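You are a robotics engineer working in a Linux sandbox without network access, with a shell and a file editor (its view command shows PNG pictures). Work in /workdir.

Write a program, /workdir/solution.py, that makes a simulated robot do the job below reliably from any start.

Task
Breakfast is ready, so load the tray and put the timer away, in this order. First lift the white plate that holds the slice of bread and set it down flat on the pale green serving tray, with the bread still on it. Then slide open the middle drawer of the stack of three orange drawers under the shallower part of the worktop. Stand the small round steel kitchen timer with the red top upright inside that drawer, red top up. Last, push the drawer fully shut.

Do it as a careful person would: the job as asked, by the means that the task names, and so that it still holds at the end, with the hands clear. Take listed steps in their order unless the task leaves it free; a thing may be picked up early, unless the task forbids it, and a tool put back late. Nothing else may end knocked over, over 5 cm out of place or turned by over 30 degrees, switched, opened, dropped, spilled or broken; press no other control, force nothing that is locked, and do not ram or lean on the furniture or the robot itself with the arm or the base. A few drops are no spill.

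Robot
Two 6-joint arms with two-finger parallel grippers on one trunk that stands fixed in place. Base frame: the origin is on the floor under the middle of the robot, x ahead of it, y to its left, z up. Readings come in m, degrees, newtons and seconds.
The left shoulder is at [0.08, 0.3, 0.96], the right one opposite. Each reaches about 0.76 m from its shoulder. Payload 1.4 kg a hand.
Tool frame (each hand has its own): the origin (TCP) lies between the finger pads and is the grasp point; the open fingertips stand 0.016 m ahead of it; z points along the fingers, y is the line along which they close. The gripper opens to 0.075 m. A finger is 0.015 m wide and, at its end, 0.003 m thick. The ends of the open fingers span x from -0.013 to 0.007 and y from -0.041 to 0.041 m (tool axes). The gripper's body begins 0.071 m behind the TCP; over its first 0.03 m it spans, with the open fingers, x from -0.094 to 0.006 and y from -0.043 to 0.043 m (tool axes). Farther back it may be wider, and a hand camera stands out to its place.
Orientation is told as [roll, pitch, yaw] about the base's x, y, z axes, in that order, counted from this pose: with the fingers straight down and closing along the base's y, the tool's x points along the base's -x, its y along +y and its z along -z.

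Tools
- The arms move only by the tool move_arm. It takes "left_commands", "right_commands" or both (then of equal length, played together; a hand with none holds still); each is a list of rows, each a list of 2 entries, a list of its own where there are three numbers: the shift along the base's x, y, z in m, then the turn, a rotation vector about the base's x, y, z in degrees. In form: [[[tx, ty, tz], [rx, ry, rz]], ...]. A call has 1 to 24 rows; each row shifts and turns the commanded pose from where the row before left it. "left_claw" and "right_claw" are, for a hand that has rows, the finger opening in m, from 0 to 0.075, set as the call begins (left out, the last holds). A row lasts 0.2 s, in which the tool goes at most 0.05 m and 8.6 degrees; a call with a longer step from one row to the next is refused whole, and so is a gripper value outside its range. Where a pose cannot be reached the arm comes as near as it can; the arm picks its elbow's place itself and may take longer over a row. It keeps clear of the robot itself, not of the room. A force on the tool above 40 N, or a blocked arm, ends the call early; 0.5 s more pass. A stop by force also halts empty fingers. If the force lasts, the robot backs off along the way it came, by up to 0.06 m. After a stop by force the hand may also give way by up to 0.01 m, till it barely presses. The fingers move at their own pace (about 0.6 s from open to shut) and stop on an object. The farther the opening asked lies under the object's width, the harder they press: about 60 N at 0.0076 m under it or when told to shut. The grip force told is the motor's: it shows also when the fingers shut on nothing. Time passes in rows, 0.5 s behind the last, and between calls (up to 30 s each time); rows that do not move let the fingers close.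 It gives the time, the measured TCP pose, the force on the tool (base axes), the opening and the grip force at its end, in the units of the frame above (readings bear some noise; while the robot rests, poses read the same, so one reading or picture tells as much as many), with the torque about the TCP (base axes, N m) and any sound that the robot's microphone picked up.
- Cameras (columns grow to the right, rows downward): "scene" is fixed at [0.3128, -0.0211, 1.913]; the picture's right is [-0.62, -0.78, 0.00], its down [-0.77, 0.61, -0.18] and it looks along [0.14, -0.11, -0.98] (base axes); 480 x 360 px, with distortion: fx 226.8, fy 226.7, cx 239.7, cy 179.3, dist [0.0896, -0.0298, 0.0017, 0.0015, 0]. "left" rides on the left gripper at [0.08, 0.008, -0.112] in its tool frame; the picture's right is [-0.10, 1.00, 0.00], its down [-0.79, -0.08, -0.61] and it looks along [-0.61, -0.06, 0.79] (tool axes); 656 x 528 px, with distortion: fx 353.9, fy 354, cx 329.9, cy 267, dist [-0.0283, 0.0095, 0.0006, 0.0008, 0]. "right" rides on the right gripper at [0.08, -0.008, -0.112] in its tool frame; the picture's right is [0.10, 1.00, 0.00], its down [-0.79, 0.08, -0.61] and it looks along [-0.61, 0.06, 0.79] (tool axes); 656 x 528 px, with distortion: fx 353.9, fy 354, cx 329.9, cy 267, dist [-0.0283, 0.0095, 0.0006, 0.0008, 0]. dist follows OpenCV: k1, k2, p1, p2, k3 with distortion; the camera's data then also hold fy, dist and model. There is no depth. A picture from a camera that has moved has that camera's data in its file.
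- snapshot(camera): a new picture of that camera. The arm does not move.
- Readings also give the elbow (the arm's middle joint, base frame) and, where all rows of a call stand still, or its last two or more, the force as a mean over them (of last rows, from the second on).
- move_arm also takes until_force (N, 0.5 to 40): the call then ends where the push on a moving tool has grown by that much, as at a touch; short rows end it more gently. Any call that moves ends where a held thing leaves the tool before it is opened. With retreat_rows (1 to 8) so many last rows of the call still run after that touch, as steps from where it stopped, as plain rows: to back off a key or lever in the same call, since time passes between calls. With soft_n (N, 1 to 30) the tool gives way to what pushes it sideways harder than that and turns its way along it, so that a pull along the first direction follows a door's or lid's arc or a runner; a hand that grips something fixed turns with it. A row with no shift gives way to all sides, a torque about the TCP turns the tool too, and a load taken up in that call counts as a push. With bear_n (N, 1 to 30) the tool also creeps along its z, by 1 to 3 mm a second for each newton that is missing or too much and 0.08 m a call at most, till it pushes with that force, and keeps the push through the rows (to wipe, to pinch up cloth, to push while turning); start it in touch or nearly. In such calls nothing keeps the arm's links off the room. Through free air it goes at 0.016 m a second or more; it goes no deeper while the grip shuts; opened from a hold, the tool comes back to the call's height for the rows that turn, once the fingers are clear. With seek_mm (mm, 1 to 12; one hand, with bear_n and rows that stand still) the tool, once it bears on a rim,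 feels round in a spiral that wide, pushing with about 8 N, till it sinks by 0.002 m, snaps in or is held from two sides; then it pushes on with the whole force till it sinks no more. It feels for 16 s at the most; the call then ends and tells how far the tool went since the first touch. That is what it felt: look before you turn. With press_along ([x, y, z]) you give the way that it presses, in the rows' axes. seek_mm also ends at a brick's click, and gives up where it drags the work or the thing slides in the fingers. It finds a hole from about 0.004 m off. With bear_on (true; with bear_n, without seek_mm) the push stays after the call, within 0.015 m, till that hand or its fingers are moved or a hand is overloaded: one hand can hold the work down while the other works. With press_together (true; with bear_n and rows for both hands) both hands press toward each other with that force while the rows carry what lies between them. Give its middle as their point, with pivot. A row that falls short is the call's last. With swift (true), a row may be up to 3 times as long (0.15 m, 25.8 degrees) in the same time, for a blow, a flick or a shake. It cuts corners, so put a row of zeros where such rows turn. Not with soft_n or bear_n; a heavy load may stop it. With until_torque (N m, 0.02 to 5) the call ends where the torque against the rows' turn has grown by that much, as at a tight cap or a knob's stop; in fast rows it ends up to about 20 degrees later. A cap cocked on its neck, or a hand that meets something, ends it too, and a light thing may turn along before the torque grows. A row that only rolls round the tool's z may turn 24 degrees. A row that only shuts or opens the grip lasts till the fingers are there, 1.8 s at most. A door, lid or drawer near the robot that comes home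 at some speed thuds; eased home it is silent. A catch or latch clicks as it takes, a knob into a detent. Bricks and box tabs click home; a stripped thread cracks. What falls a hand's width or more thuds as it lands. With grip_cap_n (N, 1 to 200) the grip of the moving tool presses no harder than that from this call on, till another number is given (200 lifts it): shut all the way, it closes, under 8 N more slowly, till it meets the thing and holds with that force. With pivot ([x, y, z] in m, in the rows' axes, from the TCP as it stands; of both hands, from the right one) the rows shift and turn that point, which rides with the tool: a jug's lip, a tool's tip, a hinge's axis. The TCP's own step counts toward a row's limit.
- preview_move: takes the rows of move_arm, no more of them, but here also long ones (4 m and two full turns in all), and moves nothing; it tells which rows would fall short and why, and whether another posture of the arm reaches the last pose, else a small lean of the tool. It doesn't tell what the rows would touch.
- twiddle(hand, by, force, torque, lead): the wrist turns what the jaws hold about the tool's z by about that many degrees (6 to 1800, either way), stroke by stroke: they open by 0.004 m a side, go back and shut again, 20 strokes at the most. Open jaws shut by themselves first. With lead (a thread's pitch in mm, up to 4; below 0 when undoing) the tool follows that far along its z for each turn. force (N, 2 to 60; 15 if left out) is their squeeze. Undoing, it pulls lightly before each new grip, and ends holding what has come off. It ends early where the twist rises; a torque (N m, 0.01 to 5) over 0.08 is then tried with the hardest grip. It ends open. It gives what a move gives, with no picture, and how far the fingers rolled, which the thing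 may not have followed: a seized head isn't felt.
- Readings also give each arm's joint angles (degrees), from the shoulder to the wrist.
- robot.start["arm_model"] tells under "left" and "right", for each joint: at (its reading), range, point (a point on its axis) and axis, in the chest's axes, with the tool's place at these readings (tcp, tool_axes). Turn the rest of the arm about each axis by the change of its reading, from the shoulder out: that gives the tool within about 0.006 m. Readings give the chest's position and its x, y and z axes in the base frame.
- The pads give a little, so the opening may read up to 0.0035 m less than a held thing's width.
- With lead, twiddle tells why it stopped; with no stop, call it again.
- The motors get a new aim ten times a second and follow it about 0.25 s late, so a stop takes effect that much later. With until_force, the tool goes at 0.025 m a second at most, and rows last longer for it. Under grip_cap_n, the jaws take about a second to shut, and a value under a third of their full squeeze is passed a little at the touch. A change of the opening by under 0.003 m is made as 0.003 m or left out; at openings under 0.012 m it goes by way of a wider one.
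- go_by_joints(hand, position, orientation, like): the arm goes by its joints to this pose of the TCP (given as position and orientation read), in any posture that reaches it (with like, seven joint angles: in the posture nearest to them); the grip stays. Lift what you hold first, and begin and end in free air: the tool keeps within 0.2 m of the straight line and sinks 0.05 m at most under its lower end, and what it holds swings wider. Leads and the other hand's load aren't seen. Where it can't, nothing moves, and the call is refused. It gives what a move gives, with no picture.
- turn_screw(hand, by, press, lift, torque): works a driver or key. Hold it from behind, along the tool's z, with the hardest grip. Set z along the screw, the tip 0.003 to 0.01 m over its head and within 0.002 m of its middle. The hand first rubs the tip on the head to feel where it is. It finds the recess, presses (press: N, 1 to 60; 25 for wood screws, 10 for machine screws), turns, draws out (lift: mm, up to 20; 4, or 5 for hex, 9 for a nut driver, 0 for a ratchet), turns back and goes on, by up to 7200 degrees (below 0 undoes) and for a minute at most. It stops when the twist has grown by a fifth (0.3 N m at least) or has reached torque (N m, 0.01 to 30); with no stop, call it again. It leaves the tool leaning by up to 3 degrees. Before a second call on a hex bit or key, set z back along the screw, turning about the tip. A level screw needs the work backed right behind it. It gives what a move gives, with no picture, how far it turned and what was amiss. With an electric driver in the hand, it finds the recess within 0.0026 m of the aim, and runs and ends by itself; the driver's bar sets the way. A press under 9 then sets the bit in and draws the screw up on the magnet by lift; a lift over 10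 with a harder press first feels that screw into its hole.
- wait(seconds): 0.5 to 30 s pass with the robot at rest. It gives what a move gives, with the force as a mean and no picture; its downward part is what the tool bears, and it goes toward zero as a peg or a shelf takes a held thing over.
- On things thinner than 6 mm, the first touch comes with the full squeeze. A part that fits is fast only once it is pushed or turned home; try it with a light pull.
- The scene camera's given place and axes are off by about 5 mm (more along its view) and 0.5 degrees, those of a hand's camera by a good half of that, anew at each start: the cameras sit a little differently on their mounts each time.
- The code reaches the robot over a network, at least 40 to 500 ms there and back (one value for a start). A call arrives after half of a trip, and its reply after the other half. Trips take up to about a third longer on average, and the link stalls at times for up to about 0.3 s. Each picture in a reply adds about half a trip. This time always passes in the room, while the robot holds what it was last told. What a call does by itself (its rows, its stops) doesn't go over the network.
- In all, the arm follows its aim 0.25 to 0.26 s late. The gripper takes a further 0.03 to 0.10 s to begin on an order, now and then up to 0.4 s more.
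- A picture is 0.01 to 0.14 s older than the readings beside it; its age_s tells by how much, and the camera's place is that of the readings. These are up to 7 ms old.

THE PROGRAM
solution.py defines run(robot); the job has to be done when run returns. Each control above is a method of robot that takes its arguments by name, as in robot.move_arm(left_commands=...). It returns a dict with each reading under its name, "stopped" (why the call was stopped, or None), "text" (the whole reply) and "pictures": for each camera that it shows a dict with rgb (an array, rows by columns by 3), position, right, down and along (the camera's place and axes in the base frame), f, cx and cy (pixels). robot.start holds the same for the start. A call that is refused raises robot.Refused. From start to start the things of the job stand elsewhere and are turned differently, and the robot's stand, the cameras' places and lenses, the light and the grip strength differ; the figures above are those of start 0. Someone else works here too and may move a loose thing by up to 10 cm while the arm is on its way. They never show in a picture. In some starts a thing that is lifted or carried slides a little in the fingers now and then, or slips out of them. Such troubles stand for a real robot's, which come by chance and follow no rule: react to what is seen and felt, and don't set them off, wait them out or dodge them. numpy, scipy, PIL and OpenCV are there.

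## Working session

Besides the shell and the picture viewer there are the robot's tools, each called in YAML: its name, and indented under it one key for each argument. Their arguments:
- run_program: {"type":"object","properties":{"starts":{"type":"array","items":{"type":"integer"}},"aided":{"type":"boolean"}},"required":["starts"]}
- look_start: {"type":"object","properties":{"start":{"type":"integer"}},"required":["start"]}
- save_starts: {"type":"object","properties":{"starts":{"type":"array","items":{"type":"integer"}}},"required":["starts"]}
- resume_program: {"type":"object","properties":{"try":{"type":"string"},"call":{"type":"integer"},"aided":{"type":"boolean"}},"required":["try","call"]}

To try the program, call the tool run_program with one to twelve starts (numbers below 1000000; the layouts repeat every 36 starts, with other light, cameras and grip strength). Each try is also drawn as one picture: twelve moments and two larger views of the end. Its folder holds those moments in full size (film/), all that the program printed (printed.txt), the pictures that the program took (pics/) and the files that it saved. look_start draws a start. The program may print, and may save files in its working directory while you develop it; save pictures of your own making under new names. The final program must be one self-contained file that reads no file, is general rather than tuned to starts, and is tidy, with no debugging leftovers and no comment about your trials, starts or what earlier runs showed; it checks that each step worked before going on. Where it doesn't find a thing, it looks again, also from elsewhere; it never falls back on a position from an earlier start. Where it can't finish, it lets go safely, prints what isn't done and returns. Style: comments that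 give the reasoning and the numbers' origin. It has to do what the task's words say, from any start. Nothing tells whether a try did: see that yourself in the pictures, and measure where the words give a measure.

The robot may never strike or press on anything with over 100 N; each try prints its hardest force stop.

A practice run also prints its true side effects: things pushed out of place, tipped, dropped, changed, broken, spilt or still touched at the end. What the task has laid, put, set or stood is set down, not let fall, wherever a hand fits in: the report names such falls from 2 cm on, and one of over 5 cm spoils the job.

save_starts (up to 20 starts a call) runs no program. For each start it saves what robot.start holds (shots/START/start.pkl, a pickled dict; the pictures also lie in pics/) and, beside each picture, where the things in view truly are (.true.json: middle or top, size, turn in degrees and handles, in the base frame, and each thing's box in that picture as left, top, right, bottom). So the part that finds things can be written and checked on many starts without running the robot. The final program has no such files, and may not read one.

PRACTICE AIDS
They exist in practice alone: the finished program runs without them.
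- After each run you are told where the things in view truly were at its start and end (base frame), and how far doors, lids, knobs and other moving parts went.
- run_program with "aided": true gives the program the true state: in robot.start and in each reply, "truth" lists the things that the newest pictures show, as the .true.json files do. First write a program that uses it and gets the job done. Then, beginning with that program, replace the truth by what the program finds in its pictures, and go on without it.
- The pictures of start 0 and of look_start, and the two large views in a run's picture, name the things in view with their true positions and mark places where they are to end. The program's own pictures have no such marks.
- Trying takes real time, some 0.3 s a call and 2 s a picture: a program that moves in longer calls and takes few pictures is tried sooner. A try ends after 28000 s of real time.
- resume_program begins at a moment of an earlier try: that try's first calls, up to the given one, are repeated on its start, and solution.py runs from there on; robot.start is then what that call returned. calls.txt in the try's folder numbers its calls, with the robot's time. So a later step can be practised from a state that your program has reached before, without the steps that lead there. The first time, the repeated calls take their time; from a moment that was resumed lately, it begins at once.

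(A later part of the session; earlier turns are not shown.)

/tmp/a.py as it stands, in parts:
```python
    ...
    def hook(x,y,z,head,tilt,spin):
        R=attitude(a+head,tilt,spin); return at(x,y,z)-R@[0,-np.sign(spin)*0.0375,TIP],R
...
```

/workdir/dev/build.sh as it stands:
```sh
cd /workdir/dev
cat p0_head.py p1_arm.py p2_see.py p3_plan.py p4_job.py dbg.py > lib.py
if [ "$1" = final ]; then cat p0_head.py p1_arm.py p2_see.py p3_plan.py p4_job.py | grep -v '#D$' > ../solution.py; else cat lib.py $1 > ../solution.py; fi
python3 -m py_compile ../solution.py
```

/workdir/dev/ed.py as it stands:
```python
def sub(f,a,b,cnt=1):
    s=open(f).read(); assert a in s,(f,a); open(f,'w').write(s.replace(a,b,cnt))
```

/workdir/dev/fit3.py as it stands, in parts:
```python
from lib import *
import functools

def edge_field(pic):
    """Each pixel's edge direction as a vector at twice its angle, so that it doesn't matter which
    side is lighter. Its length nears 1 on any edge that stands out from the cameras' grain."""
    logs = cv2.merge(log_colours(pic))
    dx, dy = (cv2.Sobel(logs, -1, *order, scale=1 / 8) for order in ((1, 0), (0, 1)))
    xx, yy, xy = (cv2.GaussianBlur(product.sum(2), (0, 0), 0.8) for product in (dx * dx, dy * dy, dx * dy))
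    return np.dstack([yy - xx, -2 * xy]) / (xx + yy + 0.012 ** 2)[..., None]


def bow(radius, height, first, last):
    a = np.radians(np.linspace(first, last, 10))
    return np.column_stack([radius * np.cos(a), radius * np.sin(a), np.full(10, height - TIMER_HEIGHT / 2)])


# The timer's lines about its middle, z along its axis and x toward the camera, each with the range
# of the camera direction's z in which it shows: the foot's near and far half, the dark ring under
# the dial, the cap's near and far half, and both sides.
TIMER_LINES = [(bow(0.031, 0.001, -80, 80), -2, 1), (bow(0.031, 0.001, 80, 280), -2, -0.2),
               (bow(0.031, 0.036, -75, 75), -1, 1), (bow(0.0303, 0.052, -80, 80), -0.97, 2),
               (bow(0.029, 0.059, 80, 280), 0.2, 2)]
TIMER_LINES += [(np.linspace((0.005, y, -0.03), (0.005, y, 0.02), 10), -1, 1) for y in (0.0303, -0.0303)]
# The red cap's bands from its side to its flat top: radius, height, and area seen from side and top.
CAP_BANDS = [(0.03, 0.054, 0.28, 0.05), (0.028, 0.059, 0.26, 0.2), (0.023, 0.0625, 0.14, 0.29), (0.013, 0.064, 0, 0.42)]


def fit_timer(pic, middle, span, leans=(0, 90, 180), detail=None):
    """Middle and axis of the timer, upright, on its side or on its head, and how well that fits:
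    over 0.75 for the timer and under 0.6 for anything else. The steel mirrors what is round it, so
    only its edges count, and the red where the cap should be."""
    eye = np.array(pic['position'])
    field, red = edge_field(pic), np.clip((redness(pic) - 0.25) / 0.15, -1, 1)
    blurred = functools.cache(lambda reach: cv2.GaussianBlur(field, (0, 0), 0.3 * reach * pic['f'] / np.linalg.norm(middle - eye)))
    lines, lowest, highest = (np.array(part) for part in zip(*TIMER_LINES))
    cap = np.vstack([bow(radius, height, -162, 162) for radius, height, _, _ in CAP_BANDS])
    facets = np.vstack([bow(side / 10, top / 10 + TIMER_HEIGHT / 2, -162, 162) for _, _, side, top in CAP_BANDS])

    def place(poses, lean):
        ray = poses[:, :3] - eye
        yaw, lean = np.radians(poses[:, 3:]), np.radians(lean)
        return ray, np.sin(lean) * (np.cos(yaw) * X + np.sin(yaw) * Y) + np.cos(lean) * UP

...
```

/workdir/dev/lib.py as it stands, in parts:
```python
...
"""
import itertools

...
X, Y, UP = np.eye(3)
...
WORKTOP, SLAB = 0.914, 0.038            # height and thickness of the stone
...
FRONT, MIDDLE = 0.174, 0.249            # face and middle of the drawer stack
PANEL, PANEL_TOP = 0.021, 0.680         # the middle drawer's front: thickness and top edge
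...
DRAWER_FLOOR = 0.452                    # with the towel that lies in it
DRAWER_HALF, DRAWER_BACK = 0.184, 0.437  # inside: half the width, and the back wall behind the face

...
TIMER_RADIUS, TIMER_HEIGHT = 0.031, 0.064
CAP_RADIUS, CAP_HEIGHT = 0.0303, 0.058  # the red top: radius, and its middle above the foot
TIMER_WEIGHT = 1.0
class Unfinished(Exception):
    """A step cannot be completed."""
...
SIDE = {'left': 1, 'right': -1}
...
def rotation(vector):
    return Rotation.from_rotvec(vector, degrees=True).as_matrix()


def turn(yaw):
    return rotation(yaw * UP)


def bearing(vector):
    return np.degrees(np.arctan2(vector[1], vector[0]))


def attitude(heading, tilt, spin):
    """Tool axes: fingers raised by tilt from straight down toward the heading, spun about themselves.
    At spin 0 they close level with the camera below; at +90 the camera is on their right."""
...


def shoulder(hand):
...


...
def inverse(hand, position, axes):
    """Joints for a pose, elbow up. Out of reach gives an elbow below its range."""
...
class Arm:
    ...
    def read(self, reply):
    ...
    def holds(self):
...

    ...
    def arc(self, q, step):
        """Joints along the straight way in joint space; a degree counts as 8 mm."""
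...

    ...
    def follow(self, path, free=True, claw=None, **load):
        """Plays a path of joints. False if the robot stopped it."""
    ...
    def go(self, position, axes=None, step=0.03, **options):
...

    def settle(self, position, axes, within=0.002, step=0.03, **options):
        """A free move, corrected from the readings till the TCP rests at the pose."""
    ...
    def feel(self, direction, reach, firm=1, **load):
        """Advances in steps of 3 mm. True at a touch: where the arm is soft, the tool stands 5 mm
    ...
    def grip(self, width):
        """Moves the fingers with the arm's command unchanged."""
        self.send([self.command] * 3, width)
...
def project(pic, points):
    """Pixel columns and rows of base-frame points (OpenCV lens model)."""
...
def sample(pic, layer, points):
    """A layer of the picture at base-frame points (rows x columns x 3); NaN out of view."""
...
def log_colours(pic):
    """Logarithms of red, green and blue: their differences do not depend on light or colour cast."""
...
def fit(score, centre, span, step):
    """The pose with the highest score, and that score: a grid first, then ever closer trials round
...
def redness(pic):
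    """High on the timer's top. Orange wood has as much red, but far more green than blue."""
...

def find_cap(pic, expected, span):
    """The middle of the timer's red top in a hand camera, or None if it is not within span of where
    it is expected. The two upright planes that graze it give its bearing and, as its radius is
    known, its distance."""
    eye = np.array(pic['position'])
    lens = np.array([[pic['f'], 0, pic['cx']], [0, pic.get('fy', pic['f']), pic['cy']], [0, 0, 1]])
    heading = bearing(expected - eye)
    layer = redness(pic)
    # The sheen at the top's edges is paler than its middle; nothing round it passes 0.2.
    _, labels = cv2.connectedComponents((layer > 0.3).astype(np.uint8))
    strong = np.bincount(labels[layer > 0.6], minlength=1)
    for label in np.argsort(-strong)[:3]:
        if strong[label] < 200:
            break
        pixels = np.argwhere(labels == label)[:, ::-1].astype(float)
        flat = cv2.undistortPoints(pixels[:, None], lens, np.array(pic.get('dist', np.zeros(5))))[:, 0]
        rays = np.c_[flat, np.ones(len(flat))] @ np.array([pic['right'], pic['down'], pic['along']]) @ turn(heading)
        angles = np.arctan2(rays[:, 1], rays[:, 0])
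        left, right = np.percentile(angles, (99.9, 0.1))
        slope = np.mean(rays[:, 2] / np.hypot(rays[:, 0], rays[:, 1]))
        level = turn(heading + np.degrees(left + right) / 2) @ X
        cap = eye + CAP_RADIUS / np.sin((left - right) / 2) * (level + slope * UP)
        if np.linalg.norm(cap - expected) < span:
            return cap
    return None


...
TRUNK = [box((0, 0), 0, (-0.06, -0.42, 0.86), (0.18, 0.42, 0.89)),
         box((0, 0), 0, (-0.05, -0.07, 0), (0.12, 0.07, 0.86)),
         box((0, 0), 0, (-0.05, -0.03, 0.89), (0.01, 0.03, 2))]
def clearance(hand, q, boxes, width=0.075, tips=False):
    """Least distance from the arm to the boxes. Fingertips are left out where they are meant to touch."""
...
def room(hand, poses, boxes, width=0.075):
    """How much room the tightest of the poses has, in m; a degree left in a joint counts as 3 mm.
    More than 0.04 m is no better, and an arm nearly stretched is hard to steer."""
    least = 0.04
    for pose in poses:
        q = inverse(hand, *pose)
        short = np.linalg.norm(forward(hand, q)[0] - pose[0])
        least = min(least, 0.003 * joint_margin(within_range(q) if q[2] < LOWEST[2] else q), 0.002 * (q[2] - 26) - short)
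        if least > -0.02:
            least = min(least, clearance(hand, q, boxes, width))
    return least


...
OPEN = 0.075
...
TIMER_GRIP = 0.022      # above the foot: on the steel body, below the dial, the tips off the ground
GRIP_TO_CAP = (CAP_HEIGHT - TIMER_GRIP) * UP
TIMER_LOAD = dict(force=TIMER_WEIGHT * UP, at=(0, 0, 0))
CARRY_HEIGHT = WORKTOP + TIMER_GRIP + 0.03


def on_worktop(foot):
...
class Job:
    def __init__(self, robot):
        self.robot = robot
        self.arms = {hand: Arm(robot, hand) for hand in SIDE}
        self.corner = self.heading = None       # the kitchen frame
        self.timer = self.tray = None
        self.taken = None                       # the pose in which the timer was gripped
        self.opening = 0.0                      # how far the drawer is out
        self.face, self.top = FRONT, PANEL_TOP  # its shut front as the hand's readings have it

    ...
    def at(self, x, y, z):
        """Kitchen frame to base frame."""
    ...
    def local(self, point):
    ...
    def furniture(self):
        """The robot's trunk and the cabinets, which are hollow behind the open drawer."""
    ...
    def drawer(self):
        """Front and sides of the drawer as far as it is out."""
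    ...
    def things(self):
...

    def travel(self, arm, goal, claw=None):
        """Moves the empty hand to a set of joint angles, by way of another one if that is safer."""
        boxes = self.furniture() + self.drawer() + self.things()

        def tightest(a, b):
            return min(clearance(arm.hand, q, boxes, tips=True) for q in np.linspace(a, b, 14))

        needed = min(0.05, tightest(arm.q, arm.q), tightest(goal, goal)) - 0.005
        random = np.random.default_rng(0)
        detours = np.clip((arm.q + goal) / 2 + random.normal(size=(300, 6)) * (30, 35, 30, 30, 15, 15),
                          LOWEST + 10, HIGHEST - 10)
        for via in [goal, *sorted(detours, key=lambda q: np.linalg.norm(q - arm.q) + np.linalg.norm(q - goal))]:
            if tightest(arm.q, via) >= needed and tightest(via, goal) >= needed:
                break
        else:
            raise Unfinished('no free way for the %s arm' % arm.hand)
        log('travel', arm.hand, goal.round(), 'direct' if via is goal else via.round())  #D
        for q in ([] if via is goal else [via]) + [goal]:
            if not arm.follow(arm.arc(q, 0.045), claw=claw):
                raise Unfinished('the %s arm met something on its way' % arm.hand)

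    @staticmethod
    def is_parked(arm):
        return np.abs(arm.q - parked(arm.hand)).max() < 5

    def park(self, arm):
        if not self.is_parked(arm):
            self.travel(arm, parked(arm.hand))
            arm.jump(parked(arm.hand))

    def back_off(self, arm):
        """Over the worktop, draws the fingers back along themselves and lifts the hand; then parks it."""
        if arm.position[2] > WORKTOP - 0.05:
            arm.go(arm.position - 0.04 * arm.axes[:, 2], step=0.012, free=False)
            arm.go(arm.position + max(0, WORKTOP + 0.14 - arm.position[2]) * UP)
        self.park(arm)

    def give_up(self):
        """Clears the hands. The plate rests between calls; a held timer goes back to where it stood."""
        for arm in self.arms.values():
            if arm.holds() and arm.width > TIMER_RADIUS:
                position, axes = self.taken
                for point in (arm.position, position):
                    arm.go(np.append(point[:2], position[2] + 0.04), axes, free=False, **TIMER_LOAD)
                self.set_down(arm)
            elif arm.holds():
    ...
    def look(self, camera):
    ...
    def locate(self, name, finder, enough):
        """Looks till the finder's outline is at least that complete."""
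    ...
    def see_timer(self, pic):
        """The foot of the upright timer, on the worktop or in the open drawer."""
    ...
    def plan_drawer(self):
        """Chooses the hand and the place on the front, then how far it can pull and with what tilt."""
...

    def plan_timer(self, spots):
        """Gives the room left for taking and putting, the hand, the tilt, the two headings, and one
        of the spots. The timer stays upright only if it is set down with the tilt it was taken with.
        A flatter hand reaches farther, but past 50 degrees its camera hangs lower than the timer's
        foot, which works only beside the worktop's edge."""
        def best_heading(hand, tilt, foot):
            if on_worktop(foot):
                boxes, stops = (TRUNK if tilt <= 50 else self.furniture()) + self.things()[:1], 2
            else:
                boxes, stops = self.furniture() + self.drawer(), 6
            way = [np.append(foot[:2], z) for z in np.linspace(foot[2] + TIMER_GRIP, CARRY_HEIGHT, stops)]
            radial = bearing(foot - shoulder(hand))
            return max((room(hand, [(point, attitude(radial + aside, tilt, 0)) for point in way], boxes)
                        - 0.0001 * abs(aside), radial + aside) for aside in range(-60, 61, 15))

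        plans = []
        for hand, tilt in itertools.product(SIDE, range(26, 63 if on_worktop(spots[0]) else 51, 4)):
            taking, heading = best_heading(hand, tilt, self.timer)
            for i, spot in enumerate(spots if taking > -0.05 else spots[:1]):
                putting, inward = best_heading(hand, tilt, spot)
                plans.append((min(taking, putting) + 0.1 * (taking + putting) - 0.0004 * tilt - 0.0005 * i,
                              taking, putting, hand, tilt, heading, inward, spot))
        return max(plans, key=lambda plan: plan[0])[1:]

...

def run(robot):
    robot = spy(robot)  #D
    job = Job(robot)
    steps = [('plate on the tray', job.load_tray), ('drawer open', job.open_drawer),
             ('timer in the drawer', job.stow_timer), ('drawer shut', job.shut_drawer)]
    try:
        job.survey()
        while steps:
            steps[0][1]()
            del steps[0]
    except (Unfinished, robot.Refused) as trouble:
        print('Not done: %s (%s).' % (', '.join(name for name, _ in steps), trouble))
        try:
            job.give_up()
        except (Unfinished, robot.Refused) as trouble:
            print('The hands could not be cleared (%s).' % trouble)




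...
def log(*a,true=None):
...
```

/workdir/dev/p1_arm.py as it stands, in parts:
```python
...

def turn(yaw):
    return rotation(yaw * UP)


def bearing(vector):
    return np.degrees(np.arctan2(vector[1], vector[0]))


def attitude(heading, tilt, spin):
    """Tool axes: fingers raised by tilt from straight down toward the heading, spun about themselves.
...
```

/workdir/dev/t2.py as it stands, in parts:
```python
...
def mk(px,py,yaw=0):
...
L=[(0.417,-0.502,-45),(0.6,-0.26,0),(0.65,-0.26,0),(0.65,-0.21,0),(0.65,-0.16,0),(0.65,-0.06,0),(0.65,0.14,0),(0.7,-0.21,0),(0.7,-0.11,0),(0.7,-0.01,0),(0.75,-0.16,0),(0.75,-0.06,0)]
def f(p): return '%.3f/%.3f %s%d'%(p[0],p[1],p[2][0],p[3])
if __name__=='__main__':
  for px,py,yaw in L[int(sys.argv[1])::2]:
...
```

View /workdir/pics/t.png

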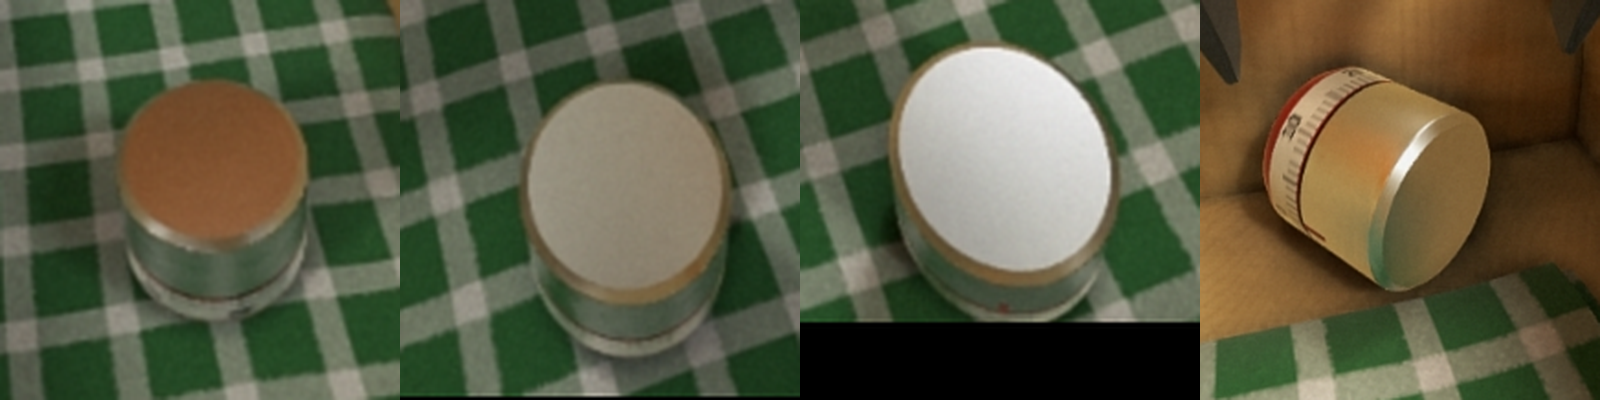

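```bash
cd /workdir/dev; cat > /tmp/e.py <<'E'
from ed import sub
import re
# ---- seeing
s=open('p2_see.py').read()
s=s[:s.index('def find_cap(')]
s+='''def edge_field(pic):
    """Each pixel's edge direction as a vector at twice its angle, so that it doesn't matter which
    side is lighter. Its length nears 1 on any edge that stands out from the cameras' grain."""
    logs = cv2.merge(log_colours(pic))
    dx, dy = (cv2.Sobel(logs, -1, *order, scale=1 / 8) for order in ((1, 0), (0, 1)))
    xx, yy, xy = (cv2.GaussianBlur(product.sum(2), (0, 0), 0.8) for product in (dx * dx, dy * dy, dx * dy))
    return np.dstack([yy - xx, -2 * xy]) / (xx + yy + 0.012 ** 2)[..., None]


def bow(radius, z, first=-162, last=162):
    a = np.radians(np.linspace(first, last, 10))
    return np.column_stack([radius * np.cos(a), radius * np.sin(a), np.full(10, z)])


# The timer's edges about its middle, z along its axis and x toward the camera, each with the range
# of the camera direction's z in which it shows.
TIMER_EDGES = [(bow(0.0285, -0.032, -80, 80), -2, 0.4), (bow(0.029, -0.032, 80, 280), -2, -0.2),    # underside
               (bow(0.031, -0.029, -80, 80), -2, 1),                                                # its chamfer
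               (bow(0.031, 0.004, -75, 75), -1, 1),                                                 # ring under the dial
               (bow(0.0303, 0.02, -80, 80), -0.97, 2), (bow(0.029, 0.027, 80, 280), 0.2, 2),        # red cap
               *((np.linspace((0.005, y, -0.03), (0.005, y, 0.02), 10), -1, 1) for y in (0.0303, -0.0303))]
# Points on the rounded cap, and their outward normals times their areas (the whole top has 1).
CAP_POINTS = np.vstack([bow(0.03, 0.022), bow(0.028, 0.027), bow(0.023, 0.0305), bow(0.013, 0.032)])
CAP_FACETS = np.vstack([bow(0.028, 0.005), bow(0.026, 0.02), bow(0.014, 0.029), bow(0, 0.042)])


def fit_timer(pic, middle, span, leans=(0, 90, 180)):
    """The timer in a hand camera, upright, on its side or on its head: its middle, its axis, and a
    score that is over 0.8 for it and under 0.7 for the drawer and its checked towel. The steel
    mirrors what is round it, so only its edges count, and the red where the cap should be."""
    eye = np.array(pic['position'])
    field, red = edge_field(pic), np.clip((redness(pic) - 0.25) / 0.15, -1, 1)
    pixels = pic['f'] / np.linalg.norm(middle - eye)
    blurred = functools.cache(lambda reach: cv2.GaussianBlur(field, (0, 0), 0.3 * reach * pixels))
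    lines, lowest, highest = (np.array(part) for part in zip(*TIMER_EDGES))

    def axis_of(yaw, lean):
        yaw, lean = np.radians(yaw), np.radians(lean)
        return np.sin(lean) * (np.cos(yaw) * X + np.sin(yaw) * Y) + np.cos(lean) * UP

    def score(poses, reach, lean):
        places, axis = poses[:, :3], axis_of(poses[:, 3:], lean)
        distance = np.linalg.norm(eye - places, axis=1)
        across = np.cross(axis, eye - places)
        across /= np.linalg.norm(across, axis=1, keepdims=True)
        frame = np.stack([np.cross(across, axis), across, axis], 1)
        view = np.einsum('nij,nj->ni', frame, (eye - places) / distance[:, None])
        u, v = project(pic, places[:, None, None] + lines @ frame[:, None])
        du, dv = np.diff(u), np.diff(v)
        halfway = (np.float32(w[..., 1:] - dw / 2).reshape(len(poses), -1) for w, dw in ((u, du), (v, dv)))
        seen = cv2.remap(blurred(reach), *halfway, cv2.INTER_LINEAR).reshape(*du.shape, 2)
        length = np.hypot(du, dv) + 1e-6
        # A piece of edge counts by its length, and a little against the pose where there is none.
        along = (seen[..., 0] * (du * du - dv * dv) + seen[..., 1] * 2 * du * dv) / length - 0.15 * length
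        shows = np.clip((view[:, 2:] - lowest) * 8, 0, 1) * np.clip((highest - view[:, 2:]) * 8, 0, 1)
        edges = ((along * (length < 60)).sum(2) * shows).sum(1) * distance / (2 * np.pi * TIMER_RADIUS * pic['f'])
        area = np.maximum(view @ CAP_FACETS.T, 0)
        reds = np.nan_to_num(sample(pic, red, places[:, None] + CAP_POINTS @ frame))
        return edges + (reds * area).sum(1) / np.sqrt(area.sum(1) + 0.02)

    fits = [(*fit(functools.partial(score, lean=lean), (*middle, 0), (*span, 180), (0.008,) * 3 + (15 * (lean == 90),)),
             lean) for lean in leans]
    pose, quality, lean = max(fits, key=lambda found: found[1])
    return pose[:3], axis_of(pose[3], lean), quality
'''
open('p2_see.py','w').write(s)
sub('p0_head.py','import itertools','import functools\nimport itertools')
sub('p0_head.py',"CAP_RADIUS, CAP_HEIGHT = 0.0303, 0.058  # the red top: radius, and its middle above the foot","CAP_HEIGHT = 0.058                      # the middle of the red top, above the foot")
sub('p0_head.py',"0.184, 0.437  #","0.184, 0.49  #")
sub('p3_plan.py',"        if least > -0.02:\n            least = min(least, clearance(hand, q, boxes, width))\n","        if least < -0.06:\n            break\n        least = min(least, clearance(hand, q, boxes, width))\n")

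# ---- job
s=open('p4_job.py').read()
a=s.index('    def plan_timer('); b=s.index('\n\ndef run(')
s=s[:a]+'''    def seek_timer(self):
        """Upright, the timer shows in the scene camera. One that has fallen over is looked for with
        a hand's camera, all over the drawer and on the worktop's corner."""
        foot, quality = self.see_timer(self.look('scene'))
        self.timer, self.axis = None, UP
        if quality >= 0.4:
            self.timer = foot
            return
        arm, best = self.arms[self.hook[0]], 0.8
        views = [(self.at(-0.05, MIDDLE + y, ABOVE_DRAWER), tilt, self.at(0.25 + FRONT - self.opening, MIDDLE, DRAWER_FLOOR),
                  (0.23, DRAWER_HALF, 0)) for y, tilt in ((0, -15), (0.05, 10), (-0.05, 10), (-0.05, -10), (0.05, -10))]
        views.append((self.at(-0.08, -0.05, WORKTOP + 0.18), 25, self.at(0.12, -0.05, WORKTOP), (0.15, 0.15, 0)))
        for position, tilt, ground, span in views:
            axes = attitude(self.heading, tilt, 0)
            if best > 1.1 or room(arm.hand, [(position, axes)], self.furniture() + self.drawer(), 0) < 0.005:
                continue
            self.travel(arm, inverse(arm.hand, position, axes), claw=0.0)
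            middle, axis, quality = fit_timer(self.look(arm.hand), ground + TO_MIDDLE, abs(turn(self.heading)) @ span)
            log('seek', self.local(middle), axis, round(quality, 2), true='kitchen timer')  #D
            if quality > best:
                self.timer, self.axis, best = np.append(middle[:2], ground[2]), axis, quality
        self.park(arm)
        if self.timer is None:
            self.timer = self.locate('timer', self.see_timer, 0.4)

    def approach(self, middle, axes):
        """The hand's way from free air to the timer: down, then along the fingers. They grip the
        steel body, or the two ends where they close along the timer's axis."""
        across = self.axis - (self.axis @ axes[:, 1]) * axes[:, 1]
        grasp = middle - (TIMER_HEIGHT / 2 - TIMER_GRIP) * across
        before = grasp - 0.1 * axes[:, 2]
        return np.append(before[:2], max(before[2] + 0.05, ABOVE_DRAWER)), before, grasp

    def plan_timer(self, spots):
        """Gives the room left for taking and putting, the hand, its axes for both, and one of the spots.
        An upright timer is put with the tilt it was taken with; a fallen one is righted by putting
        it with another. Where one grip can't do that, it is first laid down with its top toward
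        the robot, which is the easiest to right."""
        solid, tray = self.furniture() + self.drawer(), self.things()[:1]
        upright, lying = self.axis[2] > 0.5, abs(self.axis[2]) < 0.5
        tilts = range(-40, 61, 5)

        def room_along(hand, heading, tilt, way):
            """A flatter hand reaches farther, but past 50 degrees its camera hangs lower than the
            timer's foot, which works only beside the worktop's edge."""
            if on_worktop(way[0]):
                boxes = tray + (TRUNK if tilt <= 50 else solid)
            elif tilt <= 50:
                boxes = solid
            else:
                return -1
            aside = (heading - bearing(way[0] - shoulder(hand)) + 180) % 360 - 180
            return room(hand, [(point, attitude(heading, tilt, 0)) for point in way], boxes) - 0.00005 * abs(aside)

        def headings(hand, foot):
            return bearing(foot - shoulder(hand)) + np.arange(-105, 106, 15)

        def taking(hand, heading, tilt):
            entry, before, grasp = self.approach(self.timer + TO_MIDDLE, attitude(heading, tilt, 0))
            if on_worktop(grasp):
                return room_along(hand, heading, tilt, [grasp, grasp + TIMER_LIFT])
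            return room_along(hand, heading, tilt, [grasp, (grasp + before) / 2, *np.linspace(before, entry, 4)])

        @functools.cache
        def puts(hand, tilt):
            """For each heading the best spot, the first ones being preferred."""
            top = ABOVE_DRAWER if not on_worktop(self.timer) else WORKTOP + TIMER_GRIP + TIMER_LIFT[2]
            ways = [np.linspace(spot + TIMER_GRIP * UP, (*spot[:2], top), 2 if on_worktop(spot) else 6) for spot in spots]
            return [(*max((room_along(hand, heading, tilt, way) - 0.0003 * i, i) for i, way in enumerate(ways)),
                     attitude(heading, tilt, 0)) for heading in headings(hand, spots[0])]

        plans = []
        for hand, tilt in itertools.product(SIDE, tilts):
            if lying:
                takes = [(taking(hand, heading, tilt), heading) for heading in bearing(self.axis) + np.arange(0, 360, 90)]
            else:
                takes = [max((taking(hand, heading, tilt), heading) for heading in headings(hand, self.timer))]
            for (take, heading), put_tilt in itertools.product(takes, [tilt] if upright else tilts):
                axes = attitude(heading, tilt, 0)
                held = axes.T @ self.axis
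                # It would tip the other way from 44 degrees; the hand's error takes up to 12 of them.
                lean = np.degrees(np.arccos(np.clip(attitude(0, put_tilt, 0)[2] @ held, -1, 1)))
                if take < TOO_FAR or min(lean, abs(lean - 90)) > 26:
                    continue
                for put, i, put_axes in puts(hand, put_tilt):
                    cost = 0.0005 * lean
                    if lean > 45:
                        cost = 0.045 + 0.0003 * abs(lean - 90) + 0.015 * put_axes @ held @ turn(self.heading) @ X
                    worth = min(take, put) + 0.1 * (take + put) - cost - 0.0002 * (abs(tilt - 25) + abs(put_tilt - 25))
                    plans.append((put > -0.01, worth, take, put, hand, axes, put_axes, spots[i]))
        return max(plans, key=lambda plan: plan[:2], default=None)

    def take_timer(self, arm, axes):
        """Steers the open hand round the timer by its camera (6 mm to spare a side) and grips. Where
        the timer turns out not to lie as planned for, that is noted and the hand goes back."""
        middle, leans = self.timer + TO_MIDDLE, (0, 90, 180)
        entry = self.approach(middle, axes)[0]
        self.travel(arm, inverse(arm.hand, entry, axes), claw=OPEN)
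        # The readings are up to 3 cm off at first; each look leaves a few mm.
        for back, span in ((0.1, (0.05, 0.05, 0.032)), (0.07, (0.02,) * 3), (0.04, (0.02,) * 3)):
            arm.settle(self.approach(middle, axes)[2] - back * axes[:, 2], axes, within=0.004, step=0.015)
            seen, axis, quality = fit_timer(self.look(arm.hand), middle, span, leans)
            log('timer', seen, axis, round(quality, 2), arm.position, arm.q[2], true='kitchen timer')  #D
            swing, miss = np.cross(self.axis, axis), seen - middle
            as_planned = axis @ self.axis > 0.95 and np.linalg.norm(miss[:2]) < 0.04
            self.timer, self.axis = np.append(seen[:2], self.timer[2]), axis
            if quality < 0.8:
                self.timer = None
            if quality < 0.8 or not as_planned or back < 0.05 and abs(miss @ axes[:, 1]) > 0.012:
                break
            middle, axes, leans = seen, rotation(np.degrees(swing)) @ axes, [round(np.degrees(np.arccos(axis[2])))]
        else:
            grasp = self.approach(middle, axes)[2]
            arm.go(grasp, axes, step=0.01, free=False)
            log('round', (arm.position - grasp) * 1000, arm.q[2], true='kitchen timer')  #D
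            arm.grip(0.0)
            log('grip', arm.width, arm.position, true='kitchen timer')  #D
            self.timer = None
            if abs(arm.width - 2 * TIMER_RADIUS) < 0.006:
                return True
            arm.grip(OPEN)
        return False

    @staticmethod
    def carry(arm, position, axes):
        """Moves the hand that holds the timer. False if that slipped out of it."""
        for _ in range(3):
            if arm.settle(position, axes, within=0.006, step=0.02, **TIMER_LOAD) or not arm.holds():
                return arm.holds()
        raise Unfinished('the loaded hand met something on its way')

    def move_timer(self, arm, spot, axes):
        """Carries the held timer to a spot and sets it down. False if it slipped out on the way."""
        self.taken = arm.position, arm.axes
        way = [arm.position + TIMER_LIFT]
        if not on_worktop(arm.position):
            way = self.way_out(arm)
        if not all(self.carry(arm, point, self.taken[1]) for point in way):
            return False
        log('lifted', arm.width, arm.position, true='kitchen timer')  #D
        self.travel(arm, inverse(arm.hand, np.append(spot[:2], way[-1][2]), axes), step=0.02, **TIMER_LOAD)
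        log('over', arm.width, arm.position, true='kitchen timer')  #D
        # 8 cm over the spot is clear however far the timer has slid in the fingers.
        return (arm.holds() and self.carry(arm, np.append(spot[:2], min(way[-1][2], spot[2] + 0.08)), axes)
                and self.set_down(arm))

    def set_down(self, arm):
        """Lowers the timer till it stands, lets go and lifts the hand off it. False if it slipped out first."""
        axes = arm.axes
        if not arm.feel(-UP, 0.14, firm=1.6, **TIMER_LOAD):
            raise Unfinished('the timer found nothing to stand on')
        log('floor', arm.position, arm.holds(), true='kitchen timer')  #D
        held = arm.holds()
        arm.go(arm.position - 0.002 * UP, free=False)
        arm.grip(OPEN)
        log('let go', arm.position, true='kitchen timer')  #D
        arm.go(arm.position - 0.02 * axes[:, 2] + 0.07 * UP, axes, step=0.012, free=False)
        arm.go(np.append(arm.position[:2], max(ABOVE_DRAWER, arm.position[2])), axes)
        log('off', arm.position, true='kitchen timer')  #D
        return held

    def stow_timer(self):
        """Done when the timer was set down and then seen upright in the drawer. One that has
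        fallen in is taken up again, even if it landed on its foot."""
        inside = [self.at(max(x, FRONT - self.opening + 0.1), MIDDLE + y, DRAWER_FLOOR)
                  for y in (0, 0.05, -0.05) for x in (0.04, 0.07, 0, -0.04, -0.08)]
        relay = self.at(0.05, -0.05, WORKTOP)
        self.timer, was_set = None, False
        for _ in range(14):
            if self.timer is None:
                self.seek_timer()
            if was_set and self.axis[2] > 0.5 and not on_worktop(self.timer):
                return
            plan = self.plan_timer(inside)
            # Only the worktop's corner is sure to be in reach of the hand that reaches the drawer.
            if on_worktop(self.timer) and (not plan or min(plan[2:4]) < 0.005) and np.linalg.norm(self.timer - relay) > 0.025:
                plan = self.plan_timer([relay])
            log('plan timer', self.local(self.timer), self.axis, plan and (plan[2:5], pose_of(plan[5]), pose_of(plan[6]), self.local(plan[7])))  #D
            if not plan or not plan[0]:
                raise Unfinished('the timer is out of reach')
            hand, axes, put_axes, spot = plan[4:]
            arm = self.arms[hand]
            if self.take_timer(arm, axes):
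                was_set = self.move_timer(arm, spot, put_axes)
            self.back_off(arm)
        raise Unfinished('the timer did not get into the drawer')
'''+s[b:]
open('p4_job.py','w').write(s)
sub('p4_job.py',"GRIP_TO_CAP = (CAP_HEIGHT - TIMER_GRIP) * UP\n","TO_MIDDLE = TIMER_HEIGHT / 2 * UP       # about the same however the timer lies\n")
sub('p4_job.py',"CARRY_HEIGHT = WORKTOP + TIMER_GRIP + 0.03\n","TIMER_LIFT = 0.03 * UP\nABOVE_DRAWER = PANEL_TOP + 0.08\nTOO_FAR = -0.045        # the room of a grip that falls 2 cm short, which the long pads still make\n")
sub('p4_job.py',"        self.timer = self.tray = None\n","        self.tray = None                        # its middle and yaw\n        self.timer, self.axis = None, UP        # the ground under its middle, and the way its top points\n")
sub('p4_job.py','''    def travel(self, arm, goal, claw=None):
        """Moves the empty hand to a set of joint angles, by way of another one if that is safer."""''','''    def travel(self, arm, goal, step=0.045, **options):
        """Moves the arm to a set of joint angles, by way of another one if that is safer. Ends
        early where a held thing slips out."""''')
sub('p4_job.py','''        for q in ([] if via is goal else [via]) + [goal]:
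            if not arm.follow(arm.arc(q, 0.045), claw=claw):
''','''        loaded = arm.holds()
        for q in ([] if via is goal else [via]) + [goal]:
            if not arm.follow(arm.arc(q, step), **options):
                if loaded and not arm.holds():
                    return
''')
sub('p4_job.py','''    def back_off(self, arm):
        """Over the worktop, draws the fingers back along themselves and lifts the hand; then parks it."""
        if arm.position[2] > WORKTOP - 0.05:
            arm.go(arm.position - 0.04 * arm.axes[:, 2], step=0.012, free=False)
            arm.go(arm.position + max(0, WORKTOP + 0.14 - arm.position[2]) * UP)
        self.park(arm)
''','''    @staticmethod
    def way_out(arm):
        """Out of the drawer: back along the fingers till they are 10 cm over its floor, then up."""
        back = arm.position - np.clip(DRAWER_FLOOR + 0.11 - arm.position[2], 0, 0.08) / 0.8 * arm.axes[:, 2]
        return back, np.append(back[:2], ABOVE_DRAWER)

    def back_off(self, arm):
        """Draws the fingers back along themselves and lifts the hand; then parks it."""
        if arm.position[2] > WORKTOP - 0.05:
            arm.go(arm.position - 0.04 * arm.axes[:, 2], step=0.012, free=False)
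            arm.go(arm.position + max(0, WORKTOP + 0.14 - arm.position[2]) * UP)
        elif arm.position[2] < PANEL_TOP and self.local(arm.position)[0] > FRONT - self.opening + PANEL + 0.02:
            axes = arm.axes
            for point in self.way_out(arm):
                arm.go(point, axes, step=0.015, free=False)
        self.park(arm)
''')
open('dbg.py','a').write('''
def pose_of(a):
    h=bearing(np.cross(a[:,1],UP)); z=a[:,2]
    return round(h),round(np.degrees(np.arctan2(z@turn(h)@X,-z[2])))
''')
E
PYTHONPATH=. python3 /tmp/e.py; bash build.sh; cat > t13.py <<'E'
from t2 import *
from lib import pose_of
def show(j,p):
    if not p: return 'none'
    a=p[6]@p[5].T@j.axis
    return '%s%+.3f/%+.3f %s%s>%s l%d%s'%('' if p[0] else 'BAD',p[2],p[3],p[4][0],pose_of(p[5]),pose_of(p[6]),round(np.degrees(np.arccos(min(1,a[2])))),'@%d'%(bearing(a)-j.heading) if a[2]<0.7 else '')
def inside(j): return [j.at(max(x, FRONT - j.opening + 0.1), MIDDLE + y, DRAWER_FLOOR) for y in (0, 0.05, -0.05) for x in (0.04, 0.07, 0, -0.04, -0.08)]
if __name__=='__main__':
  for px,py,yaw in L[int(sys.argv[1])::2]:
    j=mk(px,py,yaw); j.plan_drawer(); j.opening=j.pull-0.01; j.axis=UP
    relay=j.at(0.05,-0.05,WORKTOP); out=[]; t0=time.time()
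    for dx,dy in ((0,0),(0,-0.1),(0.1,0)):
        j.timer=j.at(0.043+dx,-0.053+dy,WORKTOP); p=j.plan_timer(inside(j)); s=show(j,p)
        if (not p or min(p[2:4])<0.005) and np.hypot(dx,dy)>0.02: s+=' -> '+show(j,j.plan_timer([relay]))
        out.append(s)
    print((px,py),j.hook[0][0],' | '.join(out).replace(', ',','),'%.0fs'%(time.time()-t0),flush=True)
E
(python3 t13.py 0 > /tmp/a & python3 t13.py 1 > /tmp/b; wait); cat /tmp/a /tmp/b
```

```text
(0.417, -0.502) r +0.040/+0.028 r(-4,25)>(-10,25) l0 | +0.040/+0.028 r(-20,25)>(-10,25) l0 | +0.040/+0.028 r(-13,25)>(-10,25) l0 27s
(0.65, -0.26) l +0.038/+0.038 l(-47,50)>(-50,50) l0 | BAD+0.040/-0.013 r(5,35)>(61,35) l0 -> +0.040/+0.040 r(5,25)>(18,25) l0 | BAD+0.040/-0.013 r(15,35)>(61,35) l0 -> +0.040/+0.040 r(15,35)>(18,35) l0 17s
(0.65, -0.16) l +0.040/+0.040 l(-40,40)>(-8,40) l0 | +0.038/+0.037 l(-47,50)>(37,50) l0 | +0.017/+0.037 l(-34,50)>(37,50) l0 19s
(0.65, 0.14) l +0.040/+0.039 l(-8,25)>(44,25) l0 | +0.040/+0.039 l(-20,25)>(44,25) l0 | +0.040/+0.039 l(-6,30)>(44,30) l0 41s
(0.7, -0.11) l +0.040/+0.040 l(-33,40)>(-1,40) l0 | +0.035/+0.038 l(-40,50)>(-31,50) l0 | -0.032/+0.038 l(-28,50)>(-31,50) l0 -> +0.023/+0.039 l(-43,60)>(-32,60) l0 13s
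(0.75, -0.16) l +0.017/+0.029 l(-34,50)>(-81,50) l0 | BAD+0.040/-0.066 r(15,50)>(46,50) l0 -> +0.040/+0.040 r(15,45)>(24,45) l0 | BAD-0.028/-1.000 r(21,55)>(-59,55) l0 -> -0.010/+0.038 r(21,60)>(24,60) l0 5s
(0.6, -0.26) l +0.040/+0.035 l(-50,45)>(53,45) l0 | BAD+0.040/-0.012 r(6,30)>(64,30) l0 -> +0.040/+0.040 r(6,25)>(20,25) l0 | -0.038/+0.035 l(-43,50)>(53,50) l0 -> +0.040/+0.040 r(16,25)>(20,25) l0 30s
(0.65, -0.21) l +0.040/+0.039 l(-43,45)>(-29,45) l0 | -0.040/+0.038 l(-50,50)>(-44,50) l0 -> +0.040/+0.040 r(12,25)>(24,25) l0 | -0.043/+0.038 l(-37,50)>(-44,50) l0 -> +0.040/+0.040 r(20,40)>(24,40) l0 18s
(0.65, -0.06) l +0.040/+0.038 l(-31,25)>(-24,25) l0 | +0.040/+0.040 l(-40,40)>(6,40) l0 | +0.040/+0.038 l(-26,45)>(-24,45) l0 30s
(0.7, -0.21) l +0.035/+0.038 l(-40,50)>(-43,50) l0 | BAD+0.040/-0.029 r(11,45)>(76,45) l0 -> +0.040/+0.040 r(11,30)>(21,30) l0 | BAD+0.031/-0.029 r(18,45)>(76,45) l0 -> +0.040/+0.040 r(18,50)>(21,50) l0 11s
(0.7, -0.01) l +0.040/+0.040 l(-23,30)>(11,30) l0 | +0.040/+0.040 l(-33,40)>(11,40) l0 | +0.040/+0.038 l(-20,50)>(41,50) l0 20s
(0.75, -0.06) l +0.040/+0.035 l(-26,45)>(65,45) l0 | +0.017/+0.030 l(-34,50)>(80,50) l0 | BAD-0.002/-1.000 l(-37,60)>(-100,60) l0 -> -0.002/+0.039 l(-37,60)>(-40,60) l0 9s
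```

```bash
cd /workdir/dev; cat > /tmp/e.py <<'E'
from ed import sub
sub('p4_job.py',"""            return room(hand, [(point, attitude(heading, tilt, 0)) for point in way], boxes) - 0.00005 * abs(aside)
""","""            return room(hand, zip(way, itertools.repeat(attitude(heading, tilt, 0))), boxes) - 0.0001 * abs(aside)
""")
sub('p1_arm.py',"""def turn(yaw):
    return rotation(yaw * UP)
""","""def turn(yaw):
    c, s = np.cos(np.radians(yaw)), np.sin(np.radians(yaw))
    return np.array([[c, -s, 0], [s, c, 0], [0, 0, 1]])


def cross(a, b):
    \"\"\"For two single vectors; the planners call it too often for numpy's.\"\"\"
    return np.array([a[1] * b[2] - a[2] * b[1], a[2] * b[0] - a[0] * b[2], a[0] * b[1] - a[1] * b[0]])
""")
s=open('p1_arm.py').read().replace('np.cross(','cross('); open('p1_arm.py','w').write(s)
E
PYTHONPATH=. python3 /tmp/e.py; bash build.sh; cat > t14.py <<'E'
from t13 import *
cases=[('mid',0.03,0.25),('right',0.0,0.097),('left',0.0,0.401),('front',-9,0.25),('f-l',-9,0.395),('f-r',-9,0.1),('back',0.19,0.3)]
for px,py,yaw in [[(0.65,-0.26,0)],[(0.75,-0.06,0)]][int(sys.argv[1])]:
    j=mk(px,py,yaw); j.plan_drawer(); j.opening=j.pull-0.01; print(px,py)
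    for name,x,y in cases:
        j.timer=j.at(max(x,FRONT-j.opening+0.059),y,DRAWER_FLOOR); out=[]; t0=time.time()
        for ax in (UP,-UP,X,Y,-X,-Y,turn(45)@X):
            j.axis=turn(yaw)@ax; out.append(show(j,j.plan_timer(inside(j))).replace('+0.0','').replace('-0.0','-'))
        print(' %-5s'%name,' | '.join(out).replace(', ',','),'%.0fs'%(time.time()-t0),flush=True)
E
(python3 t14.py 0 > /tmp/a & python3 t14.py 1 > /tmp/b; wait); cat /tmp/a /tmp/b
```

```text
0.65 -0.26
 mid   37/40 l(-50,20)>(-20,20) l0 | 26/28 l(85,-15)>(-110,50) l115@-110 | 33/33 l(-90,10)>(55,25) l90@144 | 29/37 l(90,-15)>(-50,50) l25 | 33/34 l(-90,10)>(-80,20) l90@-170 | 26/32 l(0,10)>(-80,25) l90@-170 | 36/33 l(-45,20)>(55,25) l90@144 64s
 right 22/37 l(-83,50)>(-50,50) l0 | 22/26 l(-83,50)>(40,-15) l115@-140 | 24/24 l(-90,50)>(85,25) l90@174 | 14/16 l(-90,50)>(85,-40) l0 | 24/32 l(-90,50)>(-80,25) l90@-170 | 32/28 l(-90,50)>(-110,50) l90@-110 | -21/24 l(-45,30)>(85,25) l90@174 66s
 left  16/37 l(74,50)>(-50,50) l0 | 16/26 l(74,50)>(40,-15) l115@-140 | -02/32 l(90,40)>(-80,25) l90@-170 | 00/25 l(90,35)>(-125,35) l90@-125 | -02/24 l(90,40)>(85,25) l90@174 | -07/37 l(-90,-35)>(-50,50) l5 | -20/24 l(-45,0)>(85,25) l90@174 83s
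 front -11/37 l(-14,0)>(-20,0) l0 | -00/25 l(31,-35)>(-125,35) l110@-125 | -26/37 l(0,-25)>(-50,50) l15 | -26/16 l(-90,50)>(85,-40) l0 | -15/38 l(0,10)>(-5,15) l95@174 | -13/32 l(0,0)>(-80,25) l90@-170 | -07/37 l(45,-40)>(-50,50) l0 78s
 f-l   -20/37 l(-2,10)>(-50,10) l0 | -02/25 l(-47,-35)>(-125,35) l110@-125 | -20/37 l(0,-30)>(-50,50) l10 | -29/37 l(90,-40)>(-50,50) l0 | -20/38 l(0,15)>(-5,15) l90@174 | -29/37 l(-90,-40)>(-50,50) l0 | -02/24 l(-45,-30)>(85,25) l90@174 55s
 f-r   -11/38 l(-137,45)>(-35,45) l0 | -07/25 l(43,-30)>(-125,35) l115@-125 | -24/24 l(-90,25)>(85,25) l90@174 | -24/16 l(-90,40)>(85,-40) l10 | -24/32 l(-90,25)>(-80,25) l90@-170 | -25/32 l(0,10)>(-80,25) l90@-170 | -14/37 l(45,-30)>(-50,50) l10 75s
 back  -00/37 l(-10,50)>(-50,50) l0 | 25/26 l(-10,50)>(40,-15) l115@-140 | 21/25 l(0,50)>(-125,35) l105@-125 | 10/24 l(0,50)>(85,25) l90@174 | -15/16 l(0,50)>(85,-40) l0 | 10/32 l(0,50)>(-80,25) l90@-170 | -37/24 l(-45,50)>(85,25) l90@174 38s
0.75 -0.06
 mid   14/35 l(35,30)>(50,30) l0 | 13/07 l(-40,35)>(-100,-30) l115@79 | 03/09 l(0,20)>(110,20) l90@109 | -02/31 l(0,25)>(80,25) l90@169 | 05/11 l(0,25)>(5,25) l90@-175 | -02/28 l(0,25)>(-85,25) l90@-175 | 18/31 l(-45,35)>(80,25) l90@169 38s
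 right 16/26 l(-73,50)>(80,50) l0 | 16/12 l(-73,50)>(-70,-15) l115@109 | -20/21 l(0,15)>(110,15) l90@109 | -20/31 l(0,20)>(80,25) l90@169 | -25/-04 l(0,45)>(-100,-35) l10 | -20/28 l(0,20)>(-85,25) l90@-175 | -12/31 l(-45,40)>(80,25) l90@169 36s
 left  15/26 l(67,50)>(80,50) l0 | 15/12 l(67,50)>(-70,-15) l115@109 | -26/04 l(0,25)>(110,25) l90@109 | -26/31 l(0,25)>(80,25) l90@169 | -26/-04 l(0,45)>(-100,-35) l10 | -26/28 l(0,25)>(-85,25) l90@-175 | -11/07 l(45,35)>(110,35) l90@109 36s
 front -10/29 l(7,0)>(110,0) l0 | -14/08 l(-53,-25)>(110,40) l115@109 | -25/26 l(0,-15)>(80,50) l25 | -11/31 l(0,0)>(80,25) l90@169 | -13/18 l(0,10)>(5,20) l100@-175 | -11/28 l(0,0)>(-85,25) l90@-175 | -27/26 l(45,-20)>(80,50) l20 43s
 f-l   -26/35 l(87,25)>(50,25) l0 | -23/08 l(-63,-35)>(110,40) l105@109 | -26/28 l(90,25)>(-85,25) l90@-175 | -23/31 l(0,10)>(80,25) l90@169 | -26/31 l(90,25)>(80,25) l90@169 | -27/-04 l(90,50)>(-100,-35) l5 | -27/31 l(-45,5)>(80,25) l90@169 60s
 f-r   -22/32 l(-1,10)>(65,10) l0 | -19/08 l(59,-30)>(110,40) l110@109 | -29/26 l(0,-15)>(80,50) l25 | -31/26 l(90,-40)>(80,50) l0 | -22/18 l(0,15)>(5,20) l95@-175 | -22/28 l(0,10)>(-85,25) l90@-175 | -29/26 l(45,-20)>(80,50) l20 48s
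 back  none | none | none | none | none | none | none 2s
```

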